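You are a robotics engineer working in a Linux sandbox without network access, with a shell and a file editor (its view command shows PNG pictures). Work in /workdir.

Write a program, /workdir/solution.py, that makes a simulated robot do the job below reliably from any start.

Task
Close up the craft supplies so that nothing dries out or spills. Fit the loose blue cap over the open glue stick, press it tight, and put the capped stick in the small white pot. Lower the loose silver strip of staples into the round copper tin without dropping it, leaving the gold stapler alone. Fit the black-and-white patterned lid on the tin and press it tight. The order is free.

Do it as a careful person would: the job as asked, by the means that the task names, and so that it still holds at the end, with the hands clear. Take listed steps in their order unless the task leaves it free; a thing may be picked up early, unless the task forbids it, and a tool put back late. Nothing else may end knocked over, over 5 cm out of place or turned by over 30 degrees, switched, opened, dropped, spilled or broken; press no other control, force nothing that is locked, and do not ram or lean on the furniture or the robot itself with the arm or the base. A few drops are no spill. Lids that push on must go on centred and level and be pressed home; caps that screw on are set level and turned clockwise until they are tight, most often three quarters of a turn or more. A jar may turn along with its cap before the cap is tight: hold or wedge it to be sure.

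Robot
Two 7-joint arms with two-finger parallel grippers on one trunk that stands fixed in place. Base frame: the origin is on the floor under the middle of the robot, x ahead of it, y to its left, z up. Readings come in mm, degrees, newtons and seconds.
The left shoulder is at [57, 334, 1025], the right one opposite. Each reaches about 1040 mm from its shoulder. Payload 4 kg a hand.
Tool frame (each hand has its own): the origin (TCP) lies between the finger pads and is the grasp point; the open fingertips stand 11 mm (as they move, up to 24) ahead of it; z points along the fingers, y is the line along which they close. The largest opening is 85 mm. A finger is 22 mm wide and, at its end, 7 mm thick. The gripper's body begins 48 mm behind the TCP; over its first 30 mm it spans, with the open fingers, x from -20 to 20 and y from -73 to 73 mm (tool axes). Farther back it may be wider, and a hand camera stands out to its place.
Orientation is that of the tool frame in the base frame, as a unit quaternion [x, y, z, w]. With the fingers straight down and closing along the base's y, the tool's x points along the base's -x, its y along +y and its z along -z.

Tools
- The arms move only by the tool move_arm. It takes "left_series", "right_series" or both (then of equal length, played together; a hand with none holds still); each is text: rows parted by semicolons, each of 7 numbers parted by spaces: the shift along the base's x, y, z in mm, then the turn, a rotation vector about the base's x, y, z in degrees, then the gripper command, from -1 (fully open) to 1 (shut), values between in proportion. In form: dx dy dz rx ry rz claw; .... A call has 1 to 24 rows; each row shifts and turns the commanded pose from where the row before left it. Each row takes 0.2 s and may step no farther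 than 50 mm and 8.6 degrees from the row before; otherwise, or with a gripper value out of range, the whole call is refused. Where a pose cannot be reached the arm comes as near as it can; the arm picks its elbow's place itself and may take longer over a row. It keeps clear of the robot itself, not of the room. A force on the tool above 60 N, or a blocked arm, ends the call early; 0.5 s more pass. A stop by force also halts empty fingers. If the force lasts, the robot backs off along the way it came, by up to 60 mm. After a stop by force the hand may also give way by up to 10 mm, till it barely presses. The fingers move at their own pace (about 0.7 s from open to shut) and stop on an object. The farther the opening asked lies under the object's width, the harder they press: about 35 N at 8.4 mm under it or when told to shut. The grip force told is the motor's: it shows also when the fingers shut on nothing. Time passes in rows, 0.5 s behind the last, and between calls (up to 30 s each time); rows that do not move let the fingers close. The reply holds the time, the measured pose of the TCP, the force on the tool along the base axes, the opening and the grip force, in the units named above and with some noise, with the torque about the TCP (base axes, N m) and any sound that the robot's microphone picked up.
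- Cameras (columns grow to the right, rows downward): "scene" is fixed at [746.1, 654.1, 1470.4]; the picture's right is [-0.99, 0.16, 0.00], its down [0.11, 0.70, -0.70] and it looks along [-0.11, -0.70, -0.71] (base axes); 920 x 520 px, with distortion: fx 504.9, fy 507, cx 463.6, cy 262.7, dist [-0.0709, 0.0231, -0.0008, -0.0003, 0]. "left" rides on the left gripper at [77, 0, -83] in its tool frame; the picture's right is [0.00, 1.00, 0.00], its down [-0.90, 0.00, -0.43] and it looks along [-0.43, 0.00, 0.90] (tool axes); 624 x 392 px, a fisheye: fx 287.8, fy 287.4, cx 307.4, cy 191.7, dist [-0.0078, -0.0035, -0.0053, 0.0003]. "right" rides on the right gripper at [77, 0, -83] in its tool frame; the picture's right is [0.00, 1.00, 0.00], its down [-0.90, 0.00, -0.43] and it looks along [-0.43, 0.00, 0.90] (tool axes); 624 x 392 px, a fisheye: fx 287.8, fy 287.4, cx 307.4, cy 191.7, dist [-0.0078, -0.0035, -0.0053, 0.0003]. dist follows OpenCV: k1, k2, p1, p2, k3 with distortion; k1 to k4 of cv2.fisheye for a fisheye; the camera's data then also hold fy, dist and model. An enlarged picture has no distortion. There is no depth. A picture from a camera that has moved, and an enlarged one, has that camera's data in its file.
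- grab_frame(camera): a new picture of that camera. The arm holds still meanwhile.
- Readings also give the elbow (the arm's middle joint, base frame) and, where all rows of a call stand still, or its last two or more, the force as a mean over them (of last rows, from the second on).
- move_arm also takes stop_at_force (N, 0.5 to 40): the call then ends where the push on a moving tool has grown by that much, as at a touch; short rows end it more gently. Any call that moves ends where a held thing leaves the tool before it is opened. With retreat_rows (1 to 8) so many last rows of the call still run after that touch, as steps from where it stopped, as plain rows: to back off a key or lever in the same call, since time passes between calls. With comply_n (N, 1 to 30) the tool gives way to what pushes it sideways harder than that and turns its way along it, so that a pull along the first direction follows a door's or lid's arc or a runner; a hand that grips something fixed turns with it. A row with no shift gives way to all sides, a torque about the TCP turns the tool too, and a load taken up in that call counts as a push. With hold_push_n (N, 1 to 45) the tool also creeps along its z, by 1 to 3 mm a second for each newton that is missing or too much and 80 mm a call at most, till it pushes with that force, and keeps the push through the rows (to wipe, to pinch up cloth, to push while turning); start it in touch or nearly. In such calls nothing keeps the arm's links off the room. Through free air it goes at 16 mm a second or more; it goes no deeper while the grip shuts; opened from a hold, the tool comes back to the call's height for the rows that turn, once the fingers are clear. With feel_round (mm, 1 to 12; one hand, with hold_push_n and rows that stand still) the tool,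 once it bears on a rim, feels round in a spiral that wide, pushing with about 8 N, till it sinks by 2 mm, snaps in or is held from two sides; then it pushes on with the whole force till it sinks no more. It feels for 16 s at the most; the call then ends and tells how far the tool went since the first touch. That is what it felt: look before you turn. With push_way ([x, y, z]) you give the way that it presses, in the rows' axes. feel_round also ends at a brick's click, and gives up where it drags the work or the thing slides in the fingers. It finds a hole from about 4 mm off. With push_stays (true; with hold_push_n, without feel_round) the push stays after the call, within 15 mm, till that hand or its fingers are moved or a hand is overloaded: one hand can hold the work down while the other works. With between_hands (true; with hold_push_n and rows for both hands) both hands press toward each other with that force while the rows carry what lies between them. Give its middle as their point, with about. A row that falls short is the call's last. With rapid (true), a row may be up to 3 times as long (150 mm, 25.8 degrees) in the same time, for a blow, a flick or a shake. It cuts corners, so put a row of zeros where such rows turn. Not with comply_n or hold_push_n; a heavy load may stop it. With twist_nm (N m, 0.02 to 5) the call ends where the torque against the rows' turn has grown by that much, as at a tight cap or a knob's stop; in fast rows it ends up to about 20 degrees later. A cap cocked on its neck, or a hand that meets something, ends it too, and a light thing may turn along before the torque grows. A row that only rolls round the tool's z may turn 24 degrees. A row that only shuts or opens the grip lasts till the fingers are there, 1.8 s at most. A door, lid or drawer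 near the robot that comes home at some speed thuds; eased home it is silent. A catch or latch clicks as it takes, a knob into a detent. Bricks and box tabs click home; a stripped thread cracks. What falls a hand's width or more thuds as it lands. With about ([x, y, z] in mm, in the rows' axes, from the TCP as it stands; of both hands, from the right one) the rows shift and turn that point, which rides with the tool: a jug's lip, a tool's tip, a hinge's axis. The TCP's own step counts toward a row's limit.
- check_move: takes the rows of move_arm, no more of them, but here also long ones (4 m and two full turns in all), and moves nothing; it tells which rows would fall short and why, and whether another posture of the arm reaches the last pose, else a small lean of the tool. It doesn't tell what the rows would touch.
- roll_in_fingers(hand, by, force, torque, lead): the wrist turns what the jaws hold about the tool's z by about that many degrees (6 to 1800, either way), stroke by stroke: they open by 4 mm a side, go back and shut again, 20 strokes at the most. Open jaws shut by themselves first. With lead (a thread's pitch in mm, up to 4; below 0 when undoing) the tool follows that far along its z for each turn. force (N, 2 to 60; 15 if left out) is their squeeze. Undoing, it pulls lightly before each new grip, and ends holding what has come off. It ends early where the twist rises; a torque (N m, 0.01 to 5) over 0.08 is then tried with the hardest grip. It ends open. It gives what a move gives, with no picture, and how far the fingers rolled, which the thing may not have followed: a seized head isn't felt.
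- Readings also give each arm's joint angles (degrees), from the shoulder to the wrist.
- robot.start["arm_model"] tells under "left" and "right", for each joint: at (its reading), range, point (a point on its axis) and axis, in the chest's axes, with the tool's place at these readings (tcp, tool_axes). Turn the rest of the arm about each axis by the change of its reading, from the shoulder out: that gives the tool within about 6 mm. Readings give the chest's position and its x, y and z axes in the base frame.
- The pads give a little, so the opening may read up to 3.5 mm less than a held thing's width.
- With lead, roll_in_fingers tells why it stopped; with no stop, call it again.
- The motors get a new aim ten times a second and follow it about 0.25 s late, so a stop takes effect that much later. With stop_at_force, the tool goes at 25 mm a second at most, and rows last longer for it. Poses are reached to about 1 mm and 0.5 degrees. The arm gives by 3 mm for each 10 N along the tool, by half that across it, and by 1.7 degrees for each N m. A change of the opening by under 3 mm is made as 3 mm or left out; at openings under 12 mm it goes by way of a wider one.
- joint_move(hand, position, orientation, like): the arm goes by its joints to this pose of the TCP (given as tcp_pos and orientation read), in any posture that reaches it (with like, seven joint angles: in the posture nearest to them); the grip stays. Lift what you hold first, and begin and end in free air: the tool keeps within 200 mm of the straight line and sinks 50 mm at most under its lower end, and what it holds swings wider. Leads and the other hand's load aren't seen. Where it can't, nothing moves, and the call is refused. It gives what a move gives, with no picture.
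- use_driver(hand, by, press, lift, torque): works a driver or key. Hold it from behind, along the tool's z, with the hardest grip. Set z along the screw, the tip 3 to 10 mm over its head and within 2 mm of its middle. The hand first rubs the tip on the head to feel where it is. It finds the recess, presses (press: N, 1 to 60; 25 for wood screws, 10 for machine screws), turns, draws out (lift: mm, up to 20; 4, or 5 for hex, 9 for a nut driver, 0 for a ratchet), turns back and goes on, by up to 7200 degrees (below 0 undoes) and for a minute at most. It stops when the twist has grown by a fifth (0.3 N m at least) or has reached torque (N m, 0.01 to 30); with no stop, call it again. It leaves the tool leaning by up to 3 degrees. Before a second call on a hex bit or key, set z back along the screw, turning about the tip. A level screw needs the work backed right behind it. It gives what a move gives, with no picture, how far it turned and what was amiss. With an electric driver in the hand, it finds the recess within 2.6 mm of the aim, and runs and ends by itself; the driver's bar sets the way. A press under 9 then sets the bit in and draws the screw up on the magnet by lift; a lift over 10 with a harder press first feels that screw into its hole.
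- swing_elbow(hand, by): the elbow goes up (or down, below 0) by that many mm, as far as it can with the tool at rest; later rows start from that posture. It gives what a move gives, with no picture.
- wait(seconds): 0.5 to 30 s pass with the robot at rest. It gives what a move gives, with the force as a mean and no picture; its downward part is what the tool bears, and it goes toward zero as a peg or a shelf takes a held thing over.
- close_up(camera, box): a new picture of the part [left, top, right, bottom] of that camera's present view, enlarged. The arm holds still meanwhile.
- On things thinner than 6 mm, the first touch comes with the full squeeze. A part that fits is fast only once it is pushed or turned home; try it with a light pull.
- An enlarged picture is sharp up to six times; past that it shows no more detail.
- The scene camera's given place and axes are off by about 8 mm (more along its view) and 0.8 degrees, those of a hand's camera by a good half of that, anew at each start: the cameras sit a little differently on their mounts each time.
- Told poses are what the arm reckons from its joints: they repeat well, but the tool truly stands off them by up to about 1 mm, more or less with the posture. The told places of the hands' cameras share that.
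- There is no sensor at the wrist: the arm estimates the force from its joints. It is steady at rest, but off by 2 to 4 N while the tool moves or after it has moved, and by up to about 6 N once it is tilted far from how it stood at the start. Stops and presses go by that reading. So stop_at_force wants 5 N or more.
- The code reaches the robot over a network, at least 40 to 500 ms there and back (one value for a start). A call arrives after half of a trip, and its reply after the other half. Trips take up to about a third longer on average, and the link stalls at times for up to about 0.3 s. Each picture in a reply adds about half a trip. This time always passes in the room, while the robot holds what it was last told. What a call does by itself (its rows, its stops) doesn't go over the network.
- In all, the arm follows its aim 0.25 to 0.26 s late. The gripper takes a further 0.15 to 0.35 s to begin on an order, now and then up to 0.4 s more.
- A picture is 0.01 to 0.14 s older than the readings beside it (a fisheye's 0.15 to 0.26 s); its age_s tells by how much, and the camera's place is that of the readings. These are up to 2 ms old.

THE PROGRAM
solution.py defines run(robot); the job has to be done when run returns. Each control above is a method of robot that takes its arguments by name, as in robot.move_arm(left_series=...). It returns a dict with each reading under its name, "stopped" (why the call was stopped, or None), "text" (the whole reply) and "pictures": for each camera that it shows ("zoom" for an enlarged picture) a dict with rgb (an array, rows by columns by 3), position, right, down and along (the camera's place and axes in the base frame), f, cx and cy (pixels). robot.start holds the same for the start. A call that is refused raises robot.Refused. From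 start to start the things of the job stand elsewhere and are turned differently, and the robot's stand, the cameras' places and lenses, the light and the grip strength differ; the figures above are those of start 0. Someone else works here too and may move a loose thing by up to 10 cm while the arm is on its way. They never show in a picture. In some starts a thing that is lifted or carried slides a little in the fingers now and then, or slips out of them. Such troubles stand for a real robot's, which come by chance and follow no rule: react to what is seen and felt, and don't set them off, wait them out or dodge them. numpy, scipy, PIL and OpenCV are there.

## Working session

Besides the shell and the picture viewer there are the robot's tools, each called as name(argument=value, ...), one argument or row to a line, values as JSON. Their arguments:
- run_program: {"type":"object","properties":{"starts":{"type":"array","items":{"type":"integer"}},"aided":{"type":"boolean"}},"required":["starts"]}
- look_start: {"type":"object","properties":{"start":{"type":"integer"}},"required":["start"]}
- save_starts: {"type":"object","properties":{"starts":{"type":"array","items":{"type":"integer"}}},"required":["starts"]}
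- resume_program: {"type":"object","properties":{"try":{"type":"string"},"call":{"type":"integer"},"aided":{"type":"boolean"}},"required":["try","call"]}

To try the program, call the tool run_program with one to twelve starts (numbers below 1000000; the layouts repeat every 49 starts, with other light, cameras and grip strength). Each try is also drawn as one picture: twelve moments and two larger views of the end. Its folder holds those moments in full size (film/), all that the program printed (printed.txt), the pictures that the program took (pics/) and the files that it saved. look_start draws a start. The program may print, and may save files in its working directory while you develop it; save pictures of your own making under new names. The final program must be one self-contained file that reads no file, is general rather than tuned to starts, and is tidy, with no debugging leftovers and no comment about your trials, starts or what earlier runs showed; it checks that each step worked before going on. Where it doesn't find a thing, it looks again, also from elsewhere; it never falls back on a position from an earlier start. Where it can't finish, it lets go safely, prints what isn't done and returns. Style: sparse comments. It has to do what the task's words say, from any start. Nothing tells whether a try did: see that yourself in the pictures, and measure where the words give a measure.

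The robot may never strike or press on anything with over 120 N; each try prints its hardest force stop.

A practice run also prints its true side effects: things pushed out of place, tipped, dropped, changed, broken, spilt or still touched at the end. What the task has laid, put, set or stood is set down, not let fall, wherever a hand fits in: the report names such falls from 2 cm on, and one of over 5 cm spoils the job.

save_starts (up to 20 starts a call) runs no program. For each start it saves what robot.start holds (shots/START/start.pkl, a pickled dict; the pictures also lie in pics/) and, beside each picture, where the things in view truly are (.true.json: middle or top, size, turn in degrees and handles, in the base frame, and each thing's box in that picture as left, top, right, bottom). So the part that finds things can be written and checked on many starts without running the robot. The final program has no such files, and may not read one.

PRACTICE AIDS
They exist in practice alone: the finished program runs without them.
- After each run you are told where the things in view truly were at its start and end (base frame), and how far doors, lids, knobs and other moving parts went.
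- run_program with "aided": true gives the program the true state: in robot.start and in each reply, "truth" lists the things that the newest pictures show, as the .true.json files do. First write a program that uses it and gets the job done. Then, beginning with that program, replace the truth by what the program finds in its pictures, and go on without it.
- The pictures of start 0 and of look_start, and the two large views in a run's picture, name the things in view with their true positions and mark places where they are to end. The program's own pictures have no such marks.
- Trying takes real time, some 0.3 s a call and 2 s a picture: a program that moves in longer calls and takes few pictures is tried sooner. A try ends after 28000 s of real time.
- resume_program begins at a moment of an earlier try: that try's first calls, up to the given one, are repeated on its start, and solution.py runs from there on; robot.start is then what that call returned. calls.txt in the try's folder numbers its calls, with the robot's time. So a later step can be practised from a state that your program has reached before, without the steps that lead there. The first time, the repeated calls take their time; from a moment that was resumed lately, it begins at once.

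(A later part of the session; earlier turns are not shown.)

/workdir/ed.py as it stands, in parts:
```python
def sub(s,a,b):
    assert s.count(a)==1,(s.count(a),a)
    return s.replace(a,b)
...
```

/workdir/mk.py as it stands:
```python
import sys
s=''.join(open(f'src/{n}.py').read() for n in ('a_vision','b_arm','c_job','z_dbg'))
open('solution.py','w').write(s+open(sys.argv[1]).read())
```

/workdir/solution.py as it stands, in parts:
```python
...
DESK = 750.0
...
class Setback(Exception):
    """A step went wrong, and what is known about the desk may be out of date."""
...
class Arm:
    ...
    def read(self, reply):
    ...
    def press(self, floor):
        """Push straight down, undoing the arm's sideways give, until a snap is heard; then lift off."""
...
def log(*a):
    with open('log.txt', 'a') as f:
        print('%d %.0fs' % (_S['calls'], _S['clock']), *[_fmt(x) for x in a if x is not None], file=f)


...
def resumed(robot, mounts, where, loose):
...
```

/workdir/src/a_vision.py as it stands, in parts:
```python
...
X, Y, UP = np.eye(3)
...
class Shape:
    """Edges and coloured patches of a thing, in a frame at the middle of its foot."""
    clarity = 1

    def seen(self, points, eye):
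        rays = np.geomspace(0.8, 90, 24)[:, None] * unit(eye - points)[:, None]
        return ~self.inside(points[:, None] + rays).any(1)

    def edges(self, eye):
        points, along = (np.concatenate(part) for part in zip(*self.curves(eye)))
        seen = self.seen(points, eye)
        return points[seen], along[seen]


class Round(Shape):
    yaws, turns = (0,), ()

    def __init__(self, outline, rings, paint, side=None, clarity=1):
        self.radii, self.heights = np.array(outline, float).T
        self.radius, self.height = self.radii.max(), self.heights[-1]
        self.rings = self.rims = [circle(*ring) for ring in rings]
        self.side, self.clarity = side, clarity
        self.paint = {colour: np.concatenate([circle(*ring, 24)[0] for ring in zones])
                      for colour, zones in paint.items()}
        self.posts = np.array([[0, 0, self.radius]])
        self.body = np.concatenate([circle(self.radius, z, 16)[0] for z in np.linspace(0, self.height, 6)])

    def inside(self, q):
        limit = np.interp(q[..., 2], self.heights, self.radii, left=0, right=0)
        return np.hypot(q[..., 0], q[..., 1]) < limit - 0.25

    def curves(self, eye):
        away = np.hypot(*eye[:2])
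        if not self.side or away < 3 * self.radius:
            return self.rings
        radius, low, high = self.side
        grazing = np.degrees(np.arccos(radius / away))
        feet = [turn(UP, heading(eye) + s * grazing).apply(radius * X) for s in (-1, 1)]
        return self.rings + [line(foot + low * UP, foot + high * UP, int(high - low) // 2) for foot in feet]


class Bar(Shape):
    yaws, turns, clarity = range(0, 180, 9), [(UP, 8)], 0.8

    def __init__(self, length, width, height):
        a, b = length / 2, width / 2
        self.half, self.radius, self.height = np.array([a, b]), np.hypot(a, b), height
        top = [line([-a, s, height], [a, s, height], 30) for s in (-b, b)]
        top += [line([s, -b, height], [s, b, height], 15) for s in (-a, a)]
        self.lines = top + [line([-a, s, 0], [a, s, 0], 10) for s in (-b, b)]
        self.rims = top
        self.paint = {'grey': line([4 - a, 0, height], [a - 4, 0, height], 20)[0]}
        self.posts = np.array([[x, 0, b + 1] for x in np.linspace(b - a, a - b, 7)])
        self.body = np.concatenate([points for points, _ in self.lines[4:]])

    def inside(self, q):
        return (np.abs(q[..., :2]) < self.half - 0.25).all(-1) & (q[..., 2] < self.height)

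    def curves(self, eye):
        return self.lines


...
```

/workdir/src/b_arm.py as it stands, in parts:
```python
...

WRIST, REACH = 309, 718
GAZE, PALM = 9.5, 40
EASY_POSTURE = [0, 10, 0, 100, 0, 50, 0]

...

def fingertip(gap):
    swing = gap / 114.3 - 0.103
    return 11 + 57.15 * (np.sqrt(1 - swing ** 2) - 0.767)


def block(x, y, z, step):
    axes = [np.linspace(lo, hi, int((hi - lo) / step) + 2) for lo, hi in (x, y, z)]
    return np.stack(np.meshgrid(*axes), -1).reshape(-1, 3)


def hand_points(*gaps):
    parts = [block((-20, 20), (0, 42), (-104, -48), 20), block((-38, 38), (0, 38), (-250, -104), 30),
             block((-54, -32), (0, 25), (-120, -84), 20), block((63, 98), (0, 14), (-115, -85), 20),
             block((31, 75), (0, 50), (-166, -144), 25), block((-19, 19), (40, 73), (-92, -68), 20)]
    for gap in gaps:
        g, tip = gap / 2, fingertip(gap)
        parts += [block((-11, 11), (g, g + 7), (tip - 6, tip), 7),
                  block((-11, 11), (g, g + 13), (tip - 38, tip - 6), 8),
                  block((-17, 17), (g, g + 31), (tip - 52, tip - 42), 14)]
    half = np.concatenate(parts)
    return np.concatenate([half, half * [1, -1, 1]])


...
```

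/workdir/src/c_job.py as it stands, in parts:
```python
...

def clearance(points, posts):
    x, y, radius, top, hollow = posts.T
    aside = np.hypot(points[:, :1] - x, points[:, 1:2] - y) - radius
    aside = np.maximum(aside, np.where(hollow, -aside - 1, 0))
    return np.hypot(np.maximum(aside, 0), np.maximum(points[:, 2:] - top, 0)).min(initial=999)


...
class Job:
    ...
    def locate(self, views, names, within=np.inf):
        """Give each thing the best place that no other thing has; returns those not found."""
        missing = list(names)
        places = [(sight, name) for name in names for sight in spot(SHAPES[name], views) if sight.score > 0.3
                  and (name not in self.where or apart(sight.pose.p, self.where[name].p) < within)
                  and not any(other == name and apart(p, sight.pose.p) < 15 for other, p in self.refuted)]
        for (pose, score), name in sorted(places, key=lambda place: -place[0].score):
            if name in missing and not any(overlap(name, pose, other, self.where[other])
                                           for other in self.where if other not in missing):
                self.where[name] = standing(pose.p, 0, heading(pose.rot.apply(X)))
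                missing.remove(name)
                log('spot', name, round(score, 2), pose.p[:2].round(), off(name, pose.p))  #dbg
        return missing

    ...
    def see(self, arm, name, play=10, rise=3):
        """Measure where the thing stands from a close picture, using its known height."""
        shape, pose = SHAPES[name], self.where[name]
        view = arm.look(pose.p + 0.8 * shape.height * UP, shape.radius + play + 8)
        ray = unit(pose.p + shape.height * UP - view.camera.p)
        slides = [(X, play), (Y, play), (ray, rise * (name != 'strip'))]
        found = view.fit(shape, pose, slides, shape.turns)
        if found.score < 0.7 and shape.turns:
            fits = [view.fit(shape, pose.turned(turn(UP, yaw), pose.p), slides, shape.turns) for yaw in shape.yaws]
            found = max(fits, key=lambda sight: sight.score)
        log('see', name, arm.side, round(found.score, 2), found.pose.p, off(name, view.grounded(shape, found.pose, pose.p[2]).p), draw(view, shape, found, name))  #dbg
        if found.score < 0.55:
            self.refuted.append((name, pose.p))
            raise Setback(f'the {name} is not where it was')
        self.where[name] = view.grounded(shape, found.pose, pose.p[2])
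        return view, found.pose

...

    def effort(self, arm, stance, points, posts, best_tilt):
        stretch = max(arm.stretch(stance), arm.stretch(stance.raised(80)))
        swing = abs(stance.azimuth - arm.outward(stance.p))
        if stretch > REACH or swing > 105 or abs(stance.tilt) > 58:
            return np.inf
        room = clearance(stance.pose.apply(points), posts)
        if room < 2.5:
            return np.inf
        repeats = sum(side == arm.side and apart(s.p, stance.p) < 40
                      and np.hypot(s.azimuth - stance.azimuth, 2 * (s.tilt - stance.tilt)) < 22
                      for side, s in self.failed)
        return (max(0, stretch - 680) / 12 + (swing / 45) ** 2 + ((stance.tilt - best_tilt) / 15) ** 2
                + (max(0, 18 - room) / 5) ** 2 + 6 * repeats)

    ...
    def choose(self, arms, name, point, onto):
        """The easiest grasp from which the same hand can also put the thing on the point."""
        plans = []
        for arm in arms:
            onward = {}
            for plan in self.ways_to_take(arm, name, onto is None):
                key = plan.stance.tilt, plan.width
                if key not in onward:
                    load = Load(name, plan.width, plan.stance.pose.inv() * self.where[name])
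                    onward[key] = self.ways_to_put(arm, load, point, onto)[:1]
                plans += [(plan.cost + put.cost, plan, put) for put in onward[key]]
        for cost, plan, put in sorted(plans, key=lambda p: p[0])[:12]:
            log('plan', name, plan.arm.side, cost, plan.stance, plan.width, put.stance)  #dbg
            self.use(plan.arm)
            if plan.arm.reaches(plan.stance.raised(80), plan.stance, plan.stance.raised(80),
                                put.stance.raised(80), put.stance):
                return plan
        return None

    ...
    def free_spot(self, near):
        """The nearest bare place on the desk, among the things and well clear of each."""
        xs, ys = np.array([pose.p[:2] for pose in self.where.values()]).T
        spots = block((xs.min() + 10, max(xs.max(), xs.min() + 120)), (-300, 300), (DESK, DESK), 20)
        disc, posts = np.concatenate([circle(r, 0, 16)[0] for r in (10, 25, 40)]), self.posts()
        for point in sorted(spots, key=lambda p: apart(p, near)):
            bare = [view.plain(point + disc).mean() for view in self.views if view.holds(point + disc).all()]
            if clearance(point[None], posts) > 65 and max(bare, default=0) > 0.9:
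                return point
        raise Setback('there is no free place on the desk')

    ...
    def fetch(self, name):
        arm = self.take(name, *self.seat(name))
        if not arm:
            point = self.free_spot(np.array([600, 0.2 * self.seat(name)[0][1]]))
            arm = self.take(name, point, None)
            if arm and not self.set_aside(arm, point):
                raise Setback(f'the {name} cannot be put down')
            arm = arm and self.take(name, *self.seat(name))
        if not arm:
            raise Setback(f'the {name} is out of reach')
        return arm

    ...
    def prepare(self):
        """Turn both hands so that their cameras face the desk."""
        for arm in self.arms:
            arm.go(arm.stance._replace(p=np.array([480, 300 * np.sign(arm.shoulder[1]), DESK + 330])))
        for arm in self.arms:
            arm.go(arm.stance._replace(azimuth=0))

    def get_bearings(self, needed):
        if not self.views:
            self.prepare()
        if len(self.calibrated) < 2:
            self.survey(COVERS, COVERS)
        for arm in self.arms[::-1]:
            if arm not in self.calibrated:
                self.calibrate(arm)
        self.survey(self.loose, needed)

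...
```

run_program(
  starts=[11,12],
  aided=true,
)

```text
start 11: the program ran to its end; ended at 355 s after 262 calls; force stops 0; side effects: none; picture: runs/034_start11/film.png
truly, at the start (base frame, mm): glue stick middle [693.0, -99.0, 790.0], turned 83.0 degrees; white cup top [646.0, 157.0, 754.0], turned -115.0 degrees; staple strip middle [752.0, 386.0, 753.0], turned -133.0 degrees; copper tin top [783.0, 263.0, 751.0], turned 68.0 degrees; round copper tin middle [783.0, 263.0, 758.0], turned 68.0 degrees; patterned tin lid middle [660.0, 275.0, 754.0], turned -90.0 degrees; small white pot middle [646.0, 157.0, 785.0], turned -115.0 degrees
truly, at the end (base frame, mm): glue stick middle [647.0, 157.0, 794.0], turned 106.0 degrees; white cup top [646.0, 157.0, 754.0], turned -115.0 degrees; staple strip middle [783.0, 263.0, 757.0], turned -172.0 degrees; copper tin top [785.0, 263.0, 751.0], turned 70.0 degrees; round copper tin middle [785.0, 263.0, 758.0], turned 70.0 degrees; glue cap middle [647.0, 157.0, 833.0], turned -57.0 degrees; small white pot middle [646.0, 157.0, 785.0], turned -115.0 degrees
truly, parts that move: bead page marker turns from -100 (shut) to 100 (open) degrees: 0.4 at the start, 0.4 to 0.4 on the way, 0.4 at the end; bead page marker turns from -100 (shut) to 100 (open) degrees: 0.4 at the start, 0.4 to 0.4 on the way, 0.4 at the end; bead page marker turns from -100 (shut) to 100 (open) degrees: 0.4 at the start, 0.4 to 0.4 on the way, 0.4 at the end; journal front cover turns from 0 (shut) to 180 (open) degrees: 180 at the start, 180 to 180 on the way, 180 at the end; squared page turns from 0 (shut) to 180 (open) degrees: 180 at the start, 180 to 180 on the way, 180 at the end
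mode 0
the cap slipped out
the capped stick slipped out
Done: cap the glue stick and put it in the pot.
the strip slipped out
the lid slipped out
Done: put the staples in the tin and close it.

start 12: the program ran to its end; ended at 670 s after 431 calls; force stops 0; side effects: none; picture: runs/034_start12/film.png
truly, at the start (base frame, mm): glue stick middle [598.0, 82.0, 790.0], turned -4.0 degrees; white cup top [650.0, -52.0, 754.0], turned 95.0 degrees; staple strip middle [634.0, 200.0, 753.0], turned 4.0 degrees; copper tin top [621.0, 471.0, 751.0], turned -120.0 degrees; round copper tin middle [621.0, 471.0, 758.0], turned -120.0 degrees; small white pot middle [650.0, -52.0, 785.0], turned 95.0 degrees; patterned tin lid middle [610.0, 264.0, 754.0], turned -90.0 degrees
truly, at the end (base frame, mm): glue stick middle [653.0, -50.0, 794.0], turned -14.0 degrees; white cup top [650.0, -52.0, 754.0], turned 95.0 degrees; staple strip middle [623.0, 470.0, 760.0], turned 32.0 degrees; copper tin top [621.0, 471.0, 751.0], turned -120.0 degrees; round copper tin middle [621.0, 471.0, 758.0], turned -120.0 degrees; patterned tin lid middle [610.0, 264.0, 754.0], turned -90.0 degrees
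truly, parts that move: bead page marker turns from -100 (shut) to 100 (open) degrees: 0.4 at the start, 0.4 to 0.4 on the way, 0.4 at the end; bead page marker turns from -100 (shut) to 100 (open) degrees: 0.4 at the start, 0.4 to 0.4 on the way, 0.4 at the end; bead page marker turns from -100 (shut) to 100 (open) degrees: 0.4 at the start, 0.4 to 0.4 on the way, 0.4 at the end; squared page turns from 0 (shut) to 180 (open) degrees: 180 at the start, 180 to 180.1 on the way, 180 at the end; journal front cover turns from 0 (shut) to 180 (open) degrees: 180 at the start, 180 to 180 on the way, 180 at the end; checked page turns from 0 (shut) to 180 (open) degrees: -0 at the start, -0 to -0 on the way, -0 at the end; tea-stained page turns from 0 (shut) to 180 (open) degrees: -0 at the start, -0 to -0 on the way, -0 at the end; blue page turns from 0 (shut) to 180 (open) degrees: -0 at the start, -0 to -0 on the way, -0 at the end
mode 0
the cap slipped out
the capped stick slipped out
Done: cap the glue stick and put it in the pot.
the strip slipped out
the strip is not where it was
the strip is out of reach
the strip is out of reach
the strip is out of reach
the strip is out of reach
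something is in the way beside the strip
the strip is out of reach
something is in the way beside the strip
something is in the way beside the strip
Not done: put the staples in the tin and close it; could not stow the strip.
```

```bash
cd /workdir && grep -v '  press' runs/034_start12/log.txt | sed -n '/LOST staples/,$p' | grep 'see\|spot stap' | cut -c1-120 | head -30; python3 - <<'E'
import cv2,numpy as np,glob
fs=sorted(glob.glob('/workdir/runs/034_start12/v*_strip.jpg'))
print(fs)
ims=[cv2.resize(cv2.imread(n),(400,400)) for n in (fs[2],fs[3],fs[-1])]
cv2.imwrite('/workdir/tmp/m.png',np.hstack(ims))
E
```

```text
211 274s see staples left 0.12 [629.58 473.98 754.  ] err[6.6 4. ] tilt90 z[754.0, 766.0]
227 294s spot staples 0.49 [1023.  558.] err[400.  88.] tilt90 z[754.0, 766.0]
241 324s spot staples 0.53 [1023.  558.] err[399.8  88.1] tilt90 z[754.0, 766.0]
255 351s spot staples 0.42 [1023.  558.] err[399.5  88. ] tilt90 z[754.0, 766.0]
269 378s spot staples 0.49 [1023.  558.] err[400.5  88.4] tilt90 z[754.0, 766.0]
298 439s spot staples 0.49 [972. 231.] err[ 348.8 -238.7] tilt90 z[754.0, 766.0]
309 462s see staples left 0.59 [972.48 224.87 750.  ] err[ 349.5 -245.1] tilt90 z[754.0, 766.0]
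313 466s see staples left 0.61 [972.79 224.7  750.  ] err[ 349.8 -245.3] tilt90 z[754.0, 766.0]
318 472s see staples left 0.62 [973.47 224.61 750.  ] err[ 350.5 -245.4] tilt90 z[754.0, 766.0]
339 506s spot staples 0.54 [1023.  558.] err[399.8  88.1] tilt90 z[754.0, 766.0]
353 533s spot staples 0.46 [972. 229.] err[ 348.7 -241. ] tilt90 z[754.0, 766.0]
364 557s see staples left 0.61 [970.33 224.96 750.  ] err[ 347.3 -245. ] tilt90 z[754.0, 766.0]
368 561s see staples left 0.61 [972.45 224.68 750.  ] err[ 349.5 -245.3] tilt90 z[754.0, 766.0]
373 568s see staples left 0.65 [973.22 224.74 750.  ] err[ 350.2 -245.3] tilt90 z[754.0, 766.0]
405 624s spot staples 0.40 [971. 231.] err[ 348.3 -238.9] tilt90 z[754.0, 766.0]
416 647s see staples left 0.60 [970.35 225.16 750.  ] err[ 347.3 -244.8] tilt90 z[754.0, 766.0]
420 651s see staples left 0.63 [970.45 225.44 750.  ] err[ 347.5 -244.6] tilt90 z[754.0, 766.0]
425 657s see staples left 0.64 [973.54 224.49 750.  ] err[ 350.5 -245.5] tilt90 z[754.0, 766.0]
['/workdir/runs/034_start12/v184_strip.jpg', '/workdir/runs/034_start12/v189_strip.jpg', '/workdir/runs/034_start12/v211_strip.jpg', '/workdir/runs/034_start12/v309_strip.jpg', '/workdir/runs/034_start12/v313_strip.jpg', '/workdir/runs/034_start12/v318_strip.jpg', '/workdir/runs/034_start12/v364_strip.jpg', '/workdir/runs/034_start12/v368_strip.jpg', '/workdir/runs/034_start12/v373_strip.jpg', '/workdir/runs/034_start12/v416_strip.jpg', '/workdir/runs/034_start12/v420_strip.jpg', '/workdir/runs/034_start12/v425_strip.jpg']
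```

View /workdir/tmp/m.png

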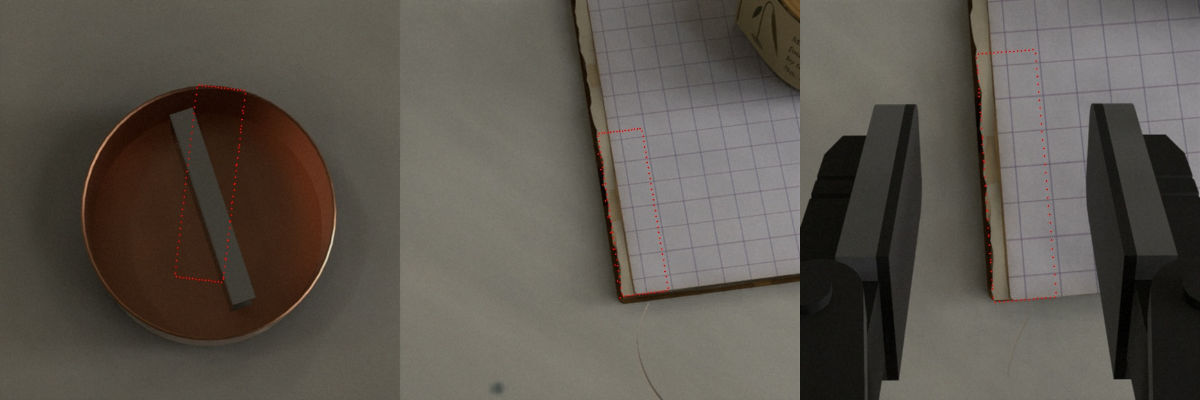

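```bash
cd /workdir && python3 - <<'E'
from ed import *
s=open('src/a_vision.py').read()
s=sub(s,'''    """Edges and coloured patches of a thing, in a frame at the middle of its foot."""
    clarity = 1
''','''    """Edges and coloured patches of a thing, in a frame at the middle of its foot.

    `clarity` is the share of its edges that can be expected to show, `proof` the score that confirms it.
    """
''')
s=sub(s,"    yaws, turns = (0,), ()\n","    yaws, turns, proof = (0,), (), 0.55\n")
s=sub(s,"    yaws, turns, clarity = range(0, 180, 9), [(UP, 8)], 0.8\n","    yaws, turns, clarity, proof = range(0, 180, 9), [(UP, 8)], 0.8, 0.7\n")
open('src/a_vision.py','w').write(s)
s=open('src/c_job.py').read()
s=sub(s,"if found.score < 0.7 and shape.turns:","if found.score < shape.proof and shape.turns:")
s=sub(s,"        if found.score < 0.55:\n","        if found.score < shape.proof:\n")
s=sub(s,"""        if not arm:
            raise Setback(f'the {name} is out of reach')
""","""        if not arm:
            self.refuted.append((name, self.where[name].p))
            raise Setback(f'the {name} is out of reach')
""")
open('src/c_job.py','w').write(s)
E
python3 build.py final; awk 'length>120' solution.py; grep -n '#' solution.py; python3 - <<'E'
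import ast,collections,re
src=open('/workdir/solution.py').read(); t=ast.parse(src)
names=collections.Counter(re.findall(r'[A-Za-z_]\w*',src))
for n in ast.walk(t):
    if isinstance(n,(ast.FunctionDef,ast.ClassDef)) and names[n.name]<2: print('unused def',n.name)
    if isinstance(n,ast.FunctionDef):
        st={x.id for x in ast.walk(n) if isinstance(x,ast.Name) and isinstance(x.ctx,ast.Store)}|{a.arg for a in n.args.args}
        ld={x.id for x in ast.walk(n) if isinstance(x,ast.Name) and isinstance(x.ctx,ast.Load)}
        if st-ld-{'_','self'}: print(n.name,st-ld)
for n in t.body:
    if isinstance(n,ast.Assign):
        for x in ast.walk(n.targets[0]):
            if isinstance(x,ast.Name) and names[x.id]<2: print('unused const',x.id)
attrs=collections.Counter(re.findall(r'\.(\w+)',src))
print([a for a in set(re.findall(r'self\.(\w+)',src)) if attrs[a]<2])
E
grep -n 'self.push\|\.push' solution.py
```

```text
1173 lines
58:# ---------------------------------------------------------------- shapes
161:# ---------------------------------------------------------------- pictures
368:# ---------------------------------------------------------------- arms
434:        # The hands start facing the robot; they must turn round the way that unwinds the wrist.
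565:# ---------------------------------------------------------------- the job
614:    # ---- getting about
660:    # ---- finding things
766:    # ---- choosing how to take and put
840:    # ---- handling
1027:            # It left the fingers right over its seat, so it may lie there.
1097:    # ---- order of work
unused def run
unused def __mul__
curves {'eye'}
locate {'score'}
choose {'cost'}
free_spot {'ys'}
['size_up', 'curves', 'alone', 'get_bearings', 'share', 'hook', 'press_home', 'find_seat', 'inside', 'ways_to_take', 'hints', 'tighten', 'reseat', 'judge', 'let_go', 'stow', 'push', 'ray', 'fetch', 'unload', 'line_up', 'prepare', 'calibrate']
445:        self.push, self.gap = reply[f'{side}_ft_force'][2], reply[f'{side}_finger_gap']
```

```bash
cd /workdir && python3 - <<'E'
from ed import *
s=open('src/b_arm.py').read()
s=sub(s,"""        self.push, self.gap = reply[f'{side}_ft_force'][2], reply[f'{side}_finger_gap']
        self.joints, self.stopped = np.array(reply[f'{side}_joint angles']), reply['stopped']
""","""        self.push = reply[f'{side}_ft_force'][2]  #dbg
        self.gap, self.joints = reply[f'{side}_finger_gap'], np.array(reply[f'{side}_joint angles'])
        self.stopped = reply['stopped']
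""")
s=sub(s,"""WRIST, REACH = 309, 718
GAZE, PALM = 9.5, 40
""","""WRIST, REACH = 309, 718  # wrist to TCP, and shoulder to wrist at most
GAZE, PALM = 9.5, 40  # angles at which the camera looks past the fingers, and between them
""")
s=sub(s,"""def fingertip(gap):
""","""def fingertip(gap):
    \"\"\"How far the fingertips stand ahead of the TCP at this opening.\"\"\"
""")
s=sub(s,"""def hand_points(*gaps):
""","""def hand_points(*gaps):
    \"\"\"Points that fill the gripper and its camera, with the fingers at each of these openings.\"\"\"
""")
open('src/b_arm.py','w').write(s)
s=open('src/c_job.py').read()
s=sub(s,"        if not self.views:\n            self.prepare()","        if not self.where:\n            self.prepare()")
s=sub(s,"""        for (pose, score), name in sorted(places, key=lambda place: -place[0].score):
""","""        for sight, name in sorted(places, key=lambda place: -place[0].score):
            pose = sight.pose
""")
s=sub(s,"log('spot', name, round(score, 2)","log('spot', name, round(sight.score, 2)")
s=sub(s,"""        for cost, plan, put in sorted(plans, key=lambda p: p[0])[:12]:
            log('plan', name, plan.arm.side, cost,""","""        for _, plan, put in sorted(plans, key=lambda p: p[0])[:12]:
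            log('plan', name, plan.arm.side, _,""")
s=sub(s,"""        xs, ys = np.array([pose.p[:2] for pose in self.where.values()]).T
        spots = block((xs.min() + 10, max(xs.max(), xs.min() + 120)), (-300, 300), (DESK, DESK), 20)
""","""        xs = [pose.p[0] for pose in self.where.values()]
        spots = block((min(xs) + 10, max(*xs, min(xs) + 120)), (-300, 300), (DESK, DESK), 20)
""")
s=sub(s,"""def clearance(points, posts):
""","""def clearance(points, posts):
    \"\"\"The least distance from the points to upright cylinders, some of which are open tubes.\"\"\"
""")
s=sub(s,"""    def effort(self, arm, stance, points, posts, best_tilt):
""","""    def effort(self, arm, stance, points, posts, best_tilt):
        \"\"\"How awkward a stance is; one like those that have failed counts as worse.\"\"\"
""")
open('src/c_job.py','w').write(s)
E
python3 build.py final; awk 'length>120' solution.py; grep -n 'log(\|dbg\|spy\|draw(\|open(\|TRUTH' solution.py | grep -v 'np.log\|self.log'
```

```text
1178 lines
1158:    def withdraw(self):
1178:    job.withdraw()
```

run_program(
  starts=[1065,2066,3067,4068,5069,6070,7071,8072,9073,10074,11075,12076],
)

```text
start 1065: the program ran to its end; ended at 323 s after 264 calls; force stops 0; side effects: none; picture: runs/035_start1065/film.png
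truly, at the start (base frame, mm): glue stick middle [640.0, -81.0, 790.0], turned -44.0 degrees; white cup top [801.0, -33.0, 754.0], turned -142.0 degrees; staple strip middle [600.0, 116.0, 753.0], turned 0.0 degrees; copper tin top [789.0, 291.0, 751.0], turned -75.0 degrees; round copper tin middle [789.0, 291.0, 758.0], turned -75.0 degrees; patterned tin lid middle [610.0, 314.0, 754.0], turned -90.0 degrees; glue cap middle [730.0, -190.0, 764.0], turned -90.0 degrees
truly, at the end (base frame, mm): glue stick middle [801.0, -34.0, 794.0], turned -45.0 degrees; white cup top [801.0, -33.0, 754.0], turned -142.0 degrees; staple strip middle [790.0, 291.0, 757.0], turned -4.0 degrees; copper tin top [789.0, 291.0, 751.0], turned -76.0 degrees; round copper tin middle [789.0, 291.0, 758.0], turned -76.0 degrees
truly, parts that move: bead page marker turns from -100 (shut) to 100 (open) degrees: 0.4 at the start, 0.4 to 0.4 on the way, 0.4 at the end; bead page marker turns from -100 (shut) to 100 (open) degrees: 0.4 at the start, 0.4 to 0.4 on the way, 0.4 at the end; bead page marker turns from -100 (shut) to 100 (open) degrees: 0.4 at the start, 0.4 to 0.4 on the way, 0.4 at the end; journal front cover turns from 0 (shut) to 180 (open) degrees: 180 at the start, 180 to 180 on the way, 180 at the end
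Done: cap the glue stick and put it in the pot.
Done: put the staples in the tin and close it.

start 2066: the program ran to its end; ended at 427 s after 266 calls; force stops 0; side effects: none; picture: runs/035_start2066/film.png
truly, at the start (base frame, mm): glue stick middle [780.0, 66.0, 790.0], turned 129.0 degrees; white cup top [905.0, 11.0, 754.0], turned -179.0 degrees; staple strip middle [706.0, -192.0, 753.0], turned -39.0 degrees; copper tin top [748.0, 397.0, 751.0], turned -134.0 degrees; round copper tin middle [748.0, 397.0, 758.0], turned -134.0 degrees
truly, at the end (base frame, mm): glue stick middle [904.0, 13.0, 794.0], turned 127.0 degrees; white cup top [905.0, 11.0, 754.0], turned -179.0 degrees; staple strip middle [749.0, 393.0, 757.0], turned 4.0 degrees; copper tin top [750.0, 395.0, 751.0], turned -135.0 degrees; round copper tin middle [750.0, 395.0, 758.0], turned -135.0 degrees; patterned tin lid middle [750.0, 395.0, 765.0], turned -67.0 degrees
truly, parts that move: bead page marker turns from -100 (shut) to 100 (open) degrees: 0.4 at the start, 0.4 to 0.4 on the way, 0.4 at the end; bead page marker turns from -100 (shut) to 100 (open) degrees: 0.4 at the start, 0.4 to 0.4 on the way, 0.4 at the end; squared page turns from 0 (shut) to 180 (open) degrees: 180 at the start, 180 to 180 on the way, 180 at the end; page marker knot turns from -85 (shut) to 85 (open) degrees: -0 at the start, -0 to -0 on the way, -0 at the end; checked page turns from 0 (shut) to 180 (open) degrees: -0 at the start, -0 to -0 on the way, -0 at the end
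Done: cap the glue stick and put it in the pot.
Done: put the staples in the tin and close it.

start 3067: the program ran to its end; ended at 388 s after 298 calls; force stops 0; side effects: none; picture: runs/035_start3067/film.png
truly, at the start (base frame, mm): glue stick middle [871.0, -336.0, 790.0], turned -161.0 degrees; white cup top [878.0, 126.0, 754.0], turned 103.0 degrees; staple strip middle [880.0, -180.0, 753.0], turned -78.0 degrees; copper tin top [745.0, 152.0, 751.0], turned -123.0 degrees; round copper tin middle [745.0, 152.0, 758.0], turned -123.0 degrees
truly, at the end (base frame, mm): glue stick middle [876.0, 124.0, 794.0], turned -131.0 degrees; white cup top [878.0, 126.0, 754.0], turned 103.0 degrees; copper tin top [745.0, 151.0, 751.0], turned -124.0 degrees; round copper tin middle [745.0, 151.0, 758.0], turned -124.0 degrees
truly, parts that move: bead page marker turns from -100 (shut) to 100 (open) degrees: 0.4 at the start, 0.4 to 0.4 on the way, 0.4 at the end; bead page marker turns from -100 (shut) to 100 (open) degrees: 0.4 at the start, 0.4 to 0.4 on the way, 0.4 at the end; squared page turns from 0 (shut) to 180 (open) degrees: 180 at the start, 180 to 180 on the way, 180 at the end; journal front cover turns from 0 (shut) to 180 (open) degrees: 180 at the start, 180 to 180 on the way, 180 at the end; checked page turns from 0 (shut) to 180 (open) degrees: -0 at the start, -0 to -0 on the way, -0 at the end; bead page marker turns from -100 (shut) to 100 (open) degrees: 0.4 at the start, 0.4 to 0.4 on the way, 0.4 at the end
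Done: cap the glue stick and put it in the pot.
Done: put the staples in the tin and close it.

start 4068: the program ran to its end; ended at 484 s after 323 calls; force stops 0; side effects: none; picture: runs/035_start4068/film.png
truly, at the start (base frame, mm): glue stick middle [646.0, 12.0, 790.0], turned 63.0 degrees; white cup top [813.0, -38.0, 754.0], turned -168.0 degrees; staple strip middle [741.0, -105.0, 753.0], turned -17.0 degrees; copper tin top [660.0, 434.0, 751.0], turned 140.0 degrees; round copper tin middle [660.0, 434.0, 758.0], turned 140.0 degrees; patterned tin lid middle [660.0, 224.0, 754.0], turned -90.0 degrees
truly, at the end (base frame, mm): glue stick middle [811.0, -39.0, 794.0], turned 54.0 degrees; white cup top [813.0, -38.0, 754.0], turned -168.0 degrees; staple strip middle [661.0, 432.0, 757.0], turned 8.0 degrees; copper tin top [660.0, 431.0, 751.0], turned 139.0 degrees; round copper tin middle [660.0, 431.0, 758.0], turned 139.0 degrees; patterned tin lid middle [660.0, 431.0, 765.0], turned -71.0 degrees
truly, parts that move: bead page marker turns from -100 (shut) to 100 (open) degrees: 0.4 at the start, 0.4 to 0.4 on the way, 0.4 at the end; bead page marker turns from -100 (shut) to 100 (open) degrees: 0.4 at the start, 0.4 to 0.4 on the way, 0.4 at the end
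Done: cap the glue stick and put it in the pot.
the strip is not where it was
Done: put the staples in the tin and close it.

start 5069: the program ran to its end; ended at 402 s after 262 calls; force stops 0; side effects: none; picture: runs/035_start5069/film.png
truly, at the start (base frame, mm): glue stick middle [584.0, -42.0, 790.0], turned 24.0 degrees; white cup top [611.0, 112.0, 754.0], turned -41.0 degrees; staple strip middle [754.0, 94.0, 753.0], turned 149.0 degrees; copper tin top [683.0, 496.0, 751.0], turned -48.0 degrees; round copper tin middle [683.0, 496.0, 758.0], turned -48.0 degrees; patterned tin lid middle [610.0, 308.0, 754.0], turned -90.0 degrees; small white pot middle [611.0, 112.0, 785.0], turned -41.0 degrees
truly, at the end (base frame, mm): glue stick middle [609.0, 111.0, 794.0], turned 38.0 degrees; white cup top [611.0, 112.0, 754.0], turned -41.0 degrees; copper tin top [680.0, 498.0, 751.0], turned -50.0 degrees; round copper tin middle [680.0, 498.0, 758.0], turned -50.0 degrees; patterned tin lid middle [680.0, 498.0, 765.0], turned -73.0 degrees; glue cap middle [609.0, 111.0, 833.0], turned -58.0 degrees; small white pot middle [611.0, 112.0, 785.0], turned -41.0 degrees
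truly, parts that move: bead page marker turns from -100 (shut) to 100 (open) degrees: 0.4 at the start, 0.4 to 0.4 on the way, 0.4 at the end; bead page marker turns from -100 (shut) to 100 (open) degrees: 0.4 at the start, 0.4 to 0.4 on the way, 0.4 at the end; squared page turns from 0 (shut) to 180 (open) degrees: 180 at the start, 180 to 180 on the way, 180 at the end; journal front cover turns from 0 (shut) to 180 (open) degrees: 180 at the start, 180 to 180 on the way, 180 at the end; checked page turns from 0 (shut) to 180 (open) degrees: -0 at the start, -0 to -0 on the way, -0 at the end
Done: cap the glue stick and put it in the pot.
Done: put the staples in the tin and close it.

start 6070: the program ran to its end; ended at 476 s after 298 calls; force stops 0; side effects: none; picture: runs/035_start6070/film.png
truly, at the start (base frame, mm): glue stick middle [696.0, -11.0, 790.0], turned -172.0 degrees; staple strip middle [635.0, 224.0, 753.0], turned -37.0 degrees; copper tin top [811.0, 279.0, 751.0], turned 122.0 degrees; round copper tin middle [811.0, 279.0, 758.0], turned 122.0 degrees; patterned tin lid middle [660.0, 135.0, 754.0], turned -90.0 degrees
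truly, at the end (base frame, mm): glue stick middle [797.0, 84.0, 794.0], turned -163.0 degrees; white cup top [797.0, 84.0, 754.0], turned 148.0 degrees; staple strip middle [811.0, 277.0, 757.0], turned -6.0 degrees; copper tin top [812.0, 279.0, 751.0], turned 121.0 degrees; round copper tin middle [812.0, 279.0, 758.0], turned 121.0 degrees
truly, parts that move: bead page marker turns from -100 (shut) to 100 (open) degrees: 0.4 at the start, 0.4 to 0.4 on the way, 0.4 at the end; bead page marker turns from -100 (shut) to 100 (open) degrees: 0.4 at the start, 0.4 to 0.4 on the way, 0.4 at the end; squared page turns from 0 (shut) to 180 (open) degrees: 180 at the start, 180 to 180 on the way, 180 at the end; journal front cover turns from 0 (shut) to 180 (open) degrees: 180 at the start, 180 to 180 on the way, 180 at the end; checked page turns from 0 (shut) to 180 (open) degrees: -0 at the start, -0 to -0 on the way, -0 at the end; bead page marker turns from -100 (shut) to 100 (open) degrees: 0.4 at the start, 0.4 to 0.4 on the way, 0.4 at the end
Done: cap the glue stick and put it in the pot.
the strip is not where it was
Done: put the staples in the tin and close it.

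start 7071: the program ran to its end; ended at 458 s after 288 calls; force stops 0; side effects: none; picture: runs/035_start7071/film.png
truly, at the start (base frame, mm): glue stick middle [730.0, -182.0, 790.0], turned 175.0 degrees; white cup top [800.0, -82.0, 754.0], turned -176.0 degrees; staple strip middle [633.0, -294.0, 753.0], turned -19.0 degrees; copper tin top [822.0, 197.0, 751.0], turned 108.0 degrees; round copper tin middle [822.0, 197.0, 758.0], turned 108.0 degrees; patterned tin lid middle [660.0, -16.0, 754.0], turned -90.0 degrees
truly, at the end (base frame, mm): glue stick middle [800.0, -82.0, 794.0], turned -179.0 degrees; white cup top [800.0, -82.0, 754.0], turned -176.0 degrees; staple strip middle [823.0, 195.0, 757.0], turned -10.0 degrees; copper tin top [823.0, 196.0, 751.0], turned 107.0 degrees; round copper tin middle [823.0, 196.0, 758.0], turned 107.0 degrees
truly, parts that move: bead page marker turns from -100 (shut) to 100 (open) degrees: 0.4 at the start, 0.4 to 0.4 on the way, 0.4 at the end; bead page marker turns from -100 (shut) to 100 (open) degrees: 0.4 at the start, 0.4 to 0.4 on the way, 0.4 at the end; bead page marker turns from -100 (shut) to 100 (open) degrees: 0.4 at the start, 0.4 to 0.4 on the way, 0.4 at the end
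Done: cap the glue stick and put it in the pot.
Done: put the staples in the tin and close it.

start 8072: the program ran to its end; ended at 358 s after 268 calls; force stops 0; side effects: none; picture: runs/035_start8072/film.png
truly, at the start (base frame, mm): glue stick middle [640.0, -81.0, 790.0], turned -44.0 degrees; white cup top [801.0, -33.0, 754.0], turned -142.0 degrees; staple strip middle [600.0, 116.0, 753.0], turned 0.0 degrees; copper tin top [789.0, 291.0, 751.0], turned -75.0 degrees; round copper tin middle [789.0, 291.0, 758.0], turned -75.0 degrees; patterned tin lid middle [610.0, 314.0, 754.0], turned -90.0 degrees; glue cap middle [730.0, -190.0, 764.0], turned -90.0 degrees
truly, at the end (base frame, mm): glue stick middle [801.0, -33.0, 794.0], turned -46.0 degrees; white cup top [801.0, -33.0, 754.0], turned -142.0 degrees; staple strip middle [791.0, 291.0, 757.0], turned -4.0 degrees; copper tin top [792.0, 291.0, 751.0], turned -76.0 degrees; round copper tin middle [792.0, 291.0, 758.0], turned -76.0 degrees
truly, parts that move: bead page marker turns from -100 (shut) to 100 (open) degrees: 0.4 at the start, 0.4 to 0.4 on the way, 0.4 at the end; bead page marker turns from -100 (shut) to 100 (open) degrees: 0.4 at the start, 0.4 to 0.4 on the way, 0.4 at the end; bead page marker turns from -100 (shut) to 100 (open) degrees: 0.4 at the start, 0.4 to 0.4 on the way, 0.4 at the end
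Done: cap the glue stick and put it in the pot.
Done: put the staples in the tin and close it.

start 9073: the program ran to its end; ended at 406 s after 269 calls; force stops 0; side effects: none; picture: runs/035_start9073/film.png
truly, at the start (base frame, mm): glue stick middle [780.0, 66.0, 790.0], turned 129.0 degrees; white cup top [905.0, 11.0, 754.0], turned -179.0 degrees; staple strip middle [706.0, -192.0, 753.0], turned -39.0 degrees; copper tin top [748.0, 397.0, 751.0], turned -134.0 degrees; round copper tin middle [748.0, 397.0, 758.0], turned -134.0 degrees; patterned tin lid middle [710.0, 151.0, 754.0], turned -90.0 degrees
truly, at the end (base frame, mm): glue stick middle [904.0, 10.0, 794.0], turned 128.0 degrees; white cup top [905.0, 11.0, 754.0], turned -179.0 degrees; staple strip middle [749.0, 396.0, 757.0], turned 5.0 degrees; copper tin top [749.0, 397.0, 751.0], turned -135.0 degrees; round copper tin middle [749.0, 397.0, 758.0], turned -135.0 degrees; patterned tin lid middle [749.0, 397.0, 765.0], turned -71.0 degrees
truly, parts that move: bead page marker turns from -100 (shut) to 100 (open) degrees: 0.4 at the start, 0.4 to 0.4 on the way, 0.4 at the end; bead page marker turns from -100 (shut) to 100 (open) degrees: 0.4 at the start, 0.4 to 0.4 on the way, 0.4 at the end; squared page turns from 0 (shut) to 180 (open) degrees: 180 at the start, 180 to 180 on the way, 180 at the end; page marker knot turns from -85 (shut) to 85 (open) degrees: -0 at the start, -0 to -0 on the way, -0 at the end; checked page turns from 0 (shut) to 180 (open) degrees: -0 at the start, -0 to -0 on the way, -0 at the end
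Done: cap the glue stick and put it in the pot.
Done: put the staples in the tin and close it.

start 10074: the program ran to its end; ended at 366 s after 296 calls; force stops 0; side effects: none; picture: runs/035_start10074/film.png
truly, at the start (base frame, mm): glue stick middle [871.0, -336.0, 790.0], turned -161.0 degrees; white cup top [878.0, 126.0, 754.0], turned 103.0 degrees; staple strip middle [880.0, -180.0, 753.0], turned -78.0 degrees; copper tin top [745.0, 152.0, 751.0], turned -123.0 degrees; round copper tin middle [745.0, 152.0, 758.0], turned -123.0 degrees; patterned tin lid middle [710.0, 32.0, 754.0], turned -90.0 degrees
truly, at the end (base frame, mm): glue stick middle [878.0, 126.0, 794.0], turned -130.0 degrees; white cup top [878.0, 126.0, 754.0], turned 103.0 degrees; copper tin top [746.0, 151.0, 751.0], turned -125.0 degrees; round copper tin middle [746.0, 151.0, 758.0], turned -125.0 degrees
truly, parts that move: bead page marker turns from -100 (shut) to 100 (open) degrees: 0.4 at the start, 0.4 to 0.4 on the way, 0.4 at the end; bead page marker turns from -100 (shut) to 100 (open) degrees: 0.4 at the start, 0.4 to 0.4 on the way, 0.4 at the end; checked page turns from 0 (shut) to 180 (open) degrees: -0 at the start, -0 to -0 on the way, -0 at the end; tea-stained page turns from 0 (shut) to 180 (open) degrees: -0 at the start, -0 to -0 on the way, -0 at the end; squared page turns from 0 (shut) to 180 (open) degrees: 180 at the start, 180 to 180 on the way, 180 at the end; journal front cover turns from 0 (shut) to 180 (open) degrees: 180 at the start, 180 to 180 on the way, 180 at the end
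Done: cap the glue stick and put it in the pot.
Done: put the staples in the tin and close it.

start 11075: the program ran to its end; ended at 324 s after 266 calls; force stops 0; side effects: none; picture: runs/035_start11075/film.png
truly, at the start (base frame, mm): glue stick middle [646.0, 12.0, 790.0], turned 63.0 degrees; white cup top [813.0, -38.0, 754.0], turned -168.0 degrees; staple strip middle [741.0, -105.0, 753.0], turned -17.0 degrees; copper tin top [660.0, 434.0, 751.0], turned 140.0 degrees; round copper tin middle [660.0, 434.0, 758.0], turned 140.0 degrees
truly, at the end (base frame, mm): glue stick middle [813.0, -39.0, 794.0], turned 54.0 degrees; white cup top [813.0, -38.0, 754.0], turned -168.0 degrees; staple strip middle [661.0, 435.0, 757.0], turned 10.0 degrees; copper tin top [662.0, 433.0, 751.0], turned 141.0 degrees; round copper tin middle [662.0, 433.0, 758.0], turned 141.0 degrees; patterned tin lid middle [662.0, 433.0, 765.0], turned -71.0 degrees
truly, parts that move: bead page marker turns from -100 (shut) to 100 (open) degrees: 0.4 at the start, 0.4 to 0.4 on the way, 0.4 at the end; bead page marker turns from -100 (shut) to 100 (open) degrees: 0.4 at the start, 0.4 to 0.4 on the way, 0.4 at the end; bead page marker turns from -100 (shut) to 100 (open) degrees: 0.4 at the start, 0.4 to 0.4 on the way, 0.4 at the end
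Done: cap the glue stick and put it in the pot.
Done: put the staples in the tin and close it.

start 12076: the program ran to its end; ended at 337 s after 267 calls; force stops 1, the hardest at 60 N; side effects: none; picture: runs/035_start12076/film.png
truly, at the start (base frame, mm): glue stick middle [584.0, -42.0, 790.0], turned 24.0 degrees; white cup top [611.0, 112.0, 754.0], turned -41.0 degrees; staple strip middle [754.0, 94.0, 753.0], turned 149.0 degrees; copper tin top [683.0, 496.0, 751.0], turned -48.0 degrees; round copper tin middle [683.0, 496.0, 758.0], turned -48.0 degrees; small white pot middle [611.0, 112.0, 785.0], turned -41.0 degrees; patterned tin lid middle [610.0, 308.0, 754.0], turned -90.0 degrees
truly, at the end (base frame, mm): glue stick middle [611.0, 113.0, 794.0], turned 38.0 degrees; white cup top [611.0, 112.0, 754.0], turned -41.0 degrees; staple strip middle [688.0, 496.0, 757.0], turned -166.0 degrees; copper tin top [687.0, 495.0, 751.0], turned -49.0 degrees; round copper tin middle [687.0, 495.0, 758.0], turned -49.0 degrees; patterned tin lid middle [687.0, 495.0, 765.0], turned -74.0 degrees; glue cap middle [611.0, 113.0, 833.0], turned -59.0 degrees; small white pot middle [611.0, 112.0, 785.0], turned -41.0 degrees
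truly, parts that move: bead page marker turns from -100 (shut) to 100 (open) degrees: 0.4 at the start, 0.4 to 0.4 on the way, 0.4 at the end; bead page marker turns from -100 (shut) to 100 (open) degrees: 0.4 at the start, 0.4 to 0.4 on the way, 0.4 at the end; bead page marker turns from -100 (shut) to 100 (open) degrees: 0.4 at the start, 0.4 to 0.4 on the way, 0.4 at the end; squared page turns from 0 (shut) to 180 (open) degrees: 180 at the start, 180 to 180 on the way, 180 at the end; journal front cover turns from 0 (shut) to 180 (open) degrees: 180 at the start, 180 to 180 on the way, 180 at the end
Done: cap the glue stick and put it in the pot.
Done: put the staples in the tin and close it.
```

```bash
cd /workdir && ls runs/035_start12076 runs/035_start12076/film; ls runs/035_start12076/pics | tail -6; cat runs/035_start12076/printed.txt; tail -32 runs/035_start12076/calls.txt | tr '\n' ';'; python3 -c "
import cv2;print(cv2.imread('runs/035_start12076/film.png').shape, cv2.imread('runs/035_start12076/film/00_0s.png').shape)"
```

```text
runs/035_start12076:
calls.txt
film
film.png
pics
printed.txt
solution.py

runs/035_start12076/film:
00_0s.png
01_20s.png
02_45s.png
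03_66s.png
04_83s.png
05_101s.png
06_139s.png
07_166s.png
08_196s.png
09_235s.png
10_293s.png
11_337s.png
262_zoom.json
262_zoom.png
266_zoom.json
266_zoom.png
277_zoom.json
277_zoom.png
Done: cap the glue stick and put it in the pot.
Done: put the staples in the tin and close it.
236 304.5 s move_arm;237 305.5 s move_arm;238 306.7 s move_arm;239 308.0 s move_arm;240 309.2 s move_arm;241 310.3 s move_arm;242 311.3 s wait;243 311.4 s close_up;244 313.1 s move_arm;245 314.2 s move_arm;246 315.2 s move_arm;247 316.4 s move_arm;248 317.1 s move_arm;249 317.9 s move_arm;250 318.7 s move_arm;251 319.4 s move_arm;252 320.2 s move_arm;253 321.1 s move_arm;254 321.9 s move_arm;255 322.6 s move_arm;256 323.4 s move_arm;257 324.1 s move_arm;258 324.9 s move_arm;259 325.7 s move_arm;260 326.7 s move_arm;261 328.3 s move_arm;262 329.1 s move_arm;263 330.8 s move_arm;264 331.6 s move_arm;265 333.7 s move_arm;266 334.5 s move_arm;267 336.6 s move_arm;(1000, 1280, 3) (400, 640, 3)
```

View /workdir/runs/035_start12076/film.png

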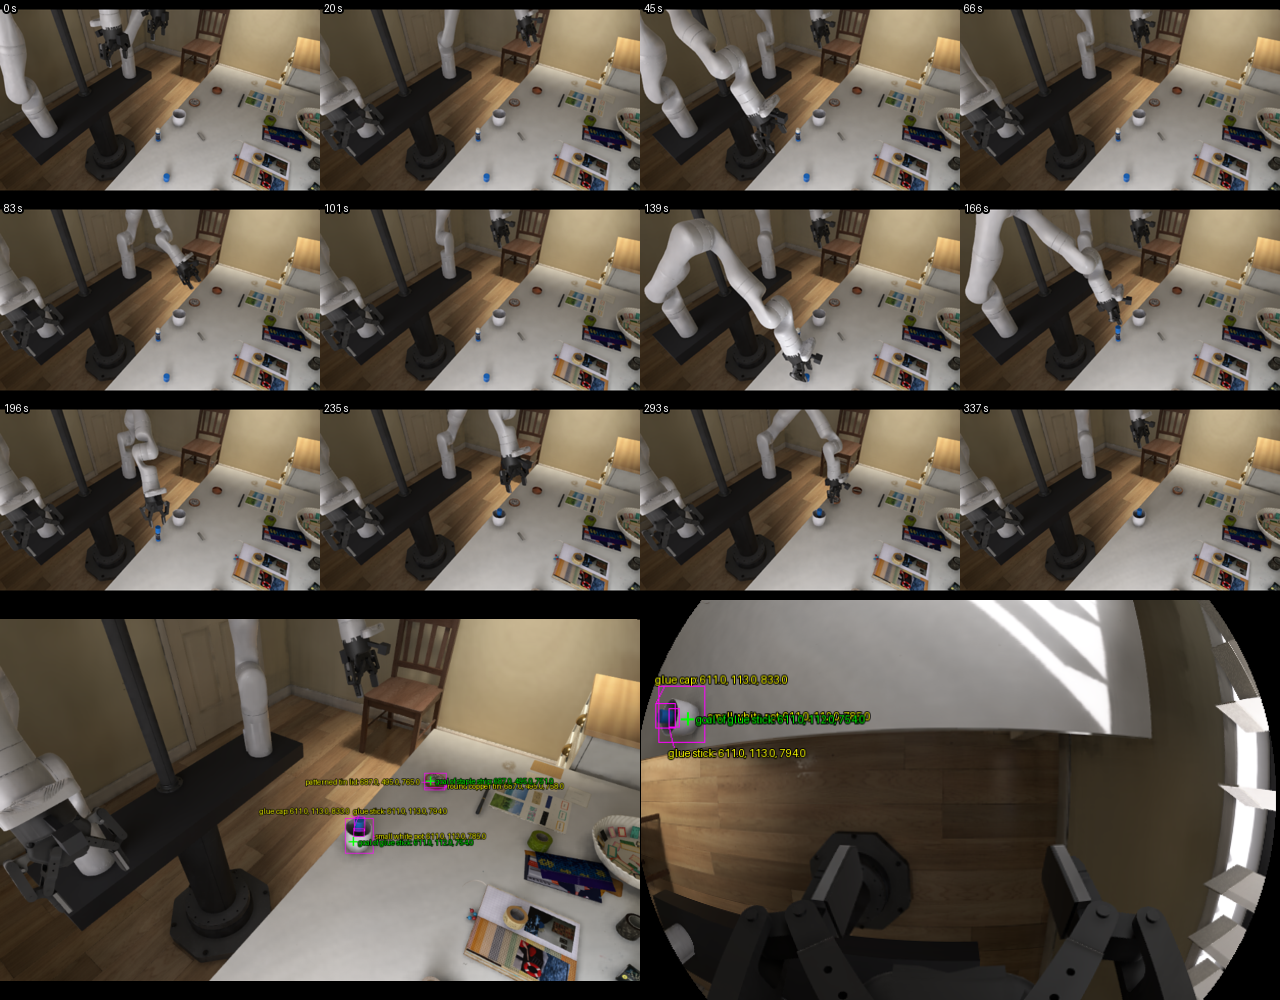

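```bash
cd /workdir && cp solution.py tmp/final_035.py && cat > tmp/p2.py <<'E'

def run(robot):
    job = resumed(robot, ([0]*6, [0]*6), {}, [])
    arm = job.arms[0]
    arm.claw = 1
    arm.press(arm.pose.p[2] - 7)
    print(open('log.txt').read())
E
python3 mk.py tmp/p2.py; grep -h '  press\|  hold' runs/03[02]*/log.txt | awk '{print $(NF-2)}' | sort -n | tail -8 | tr '\n' ' '
```

```text
26.50 26.70 27.00 27.00 27.60 28.60 29.20 29.50 
```

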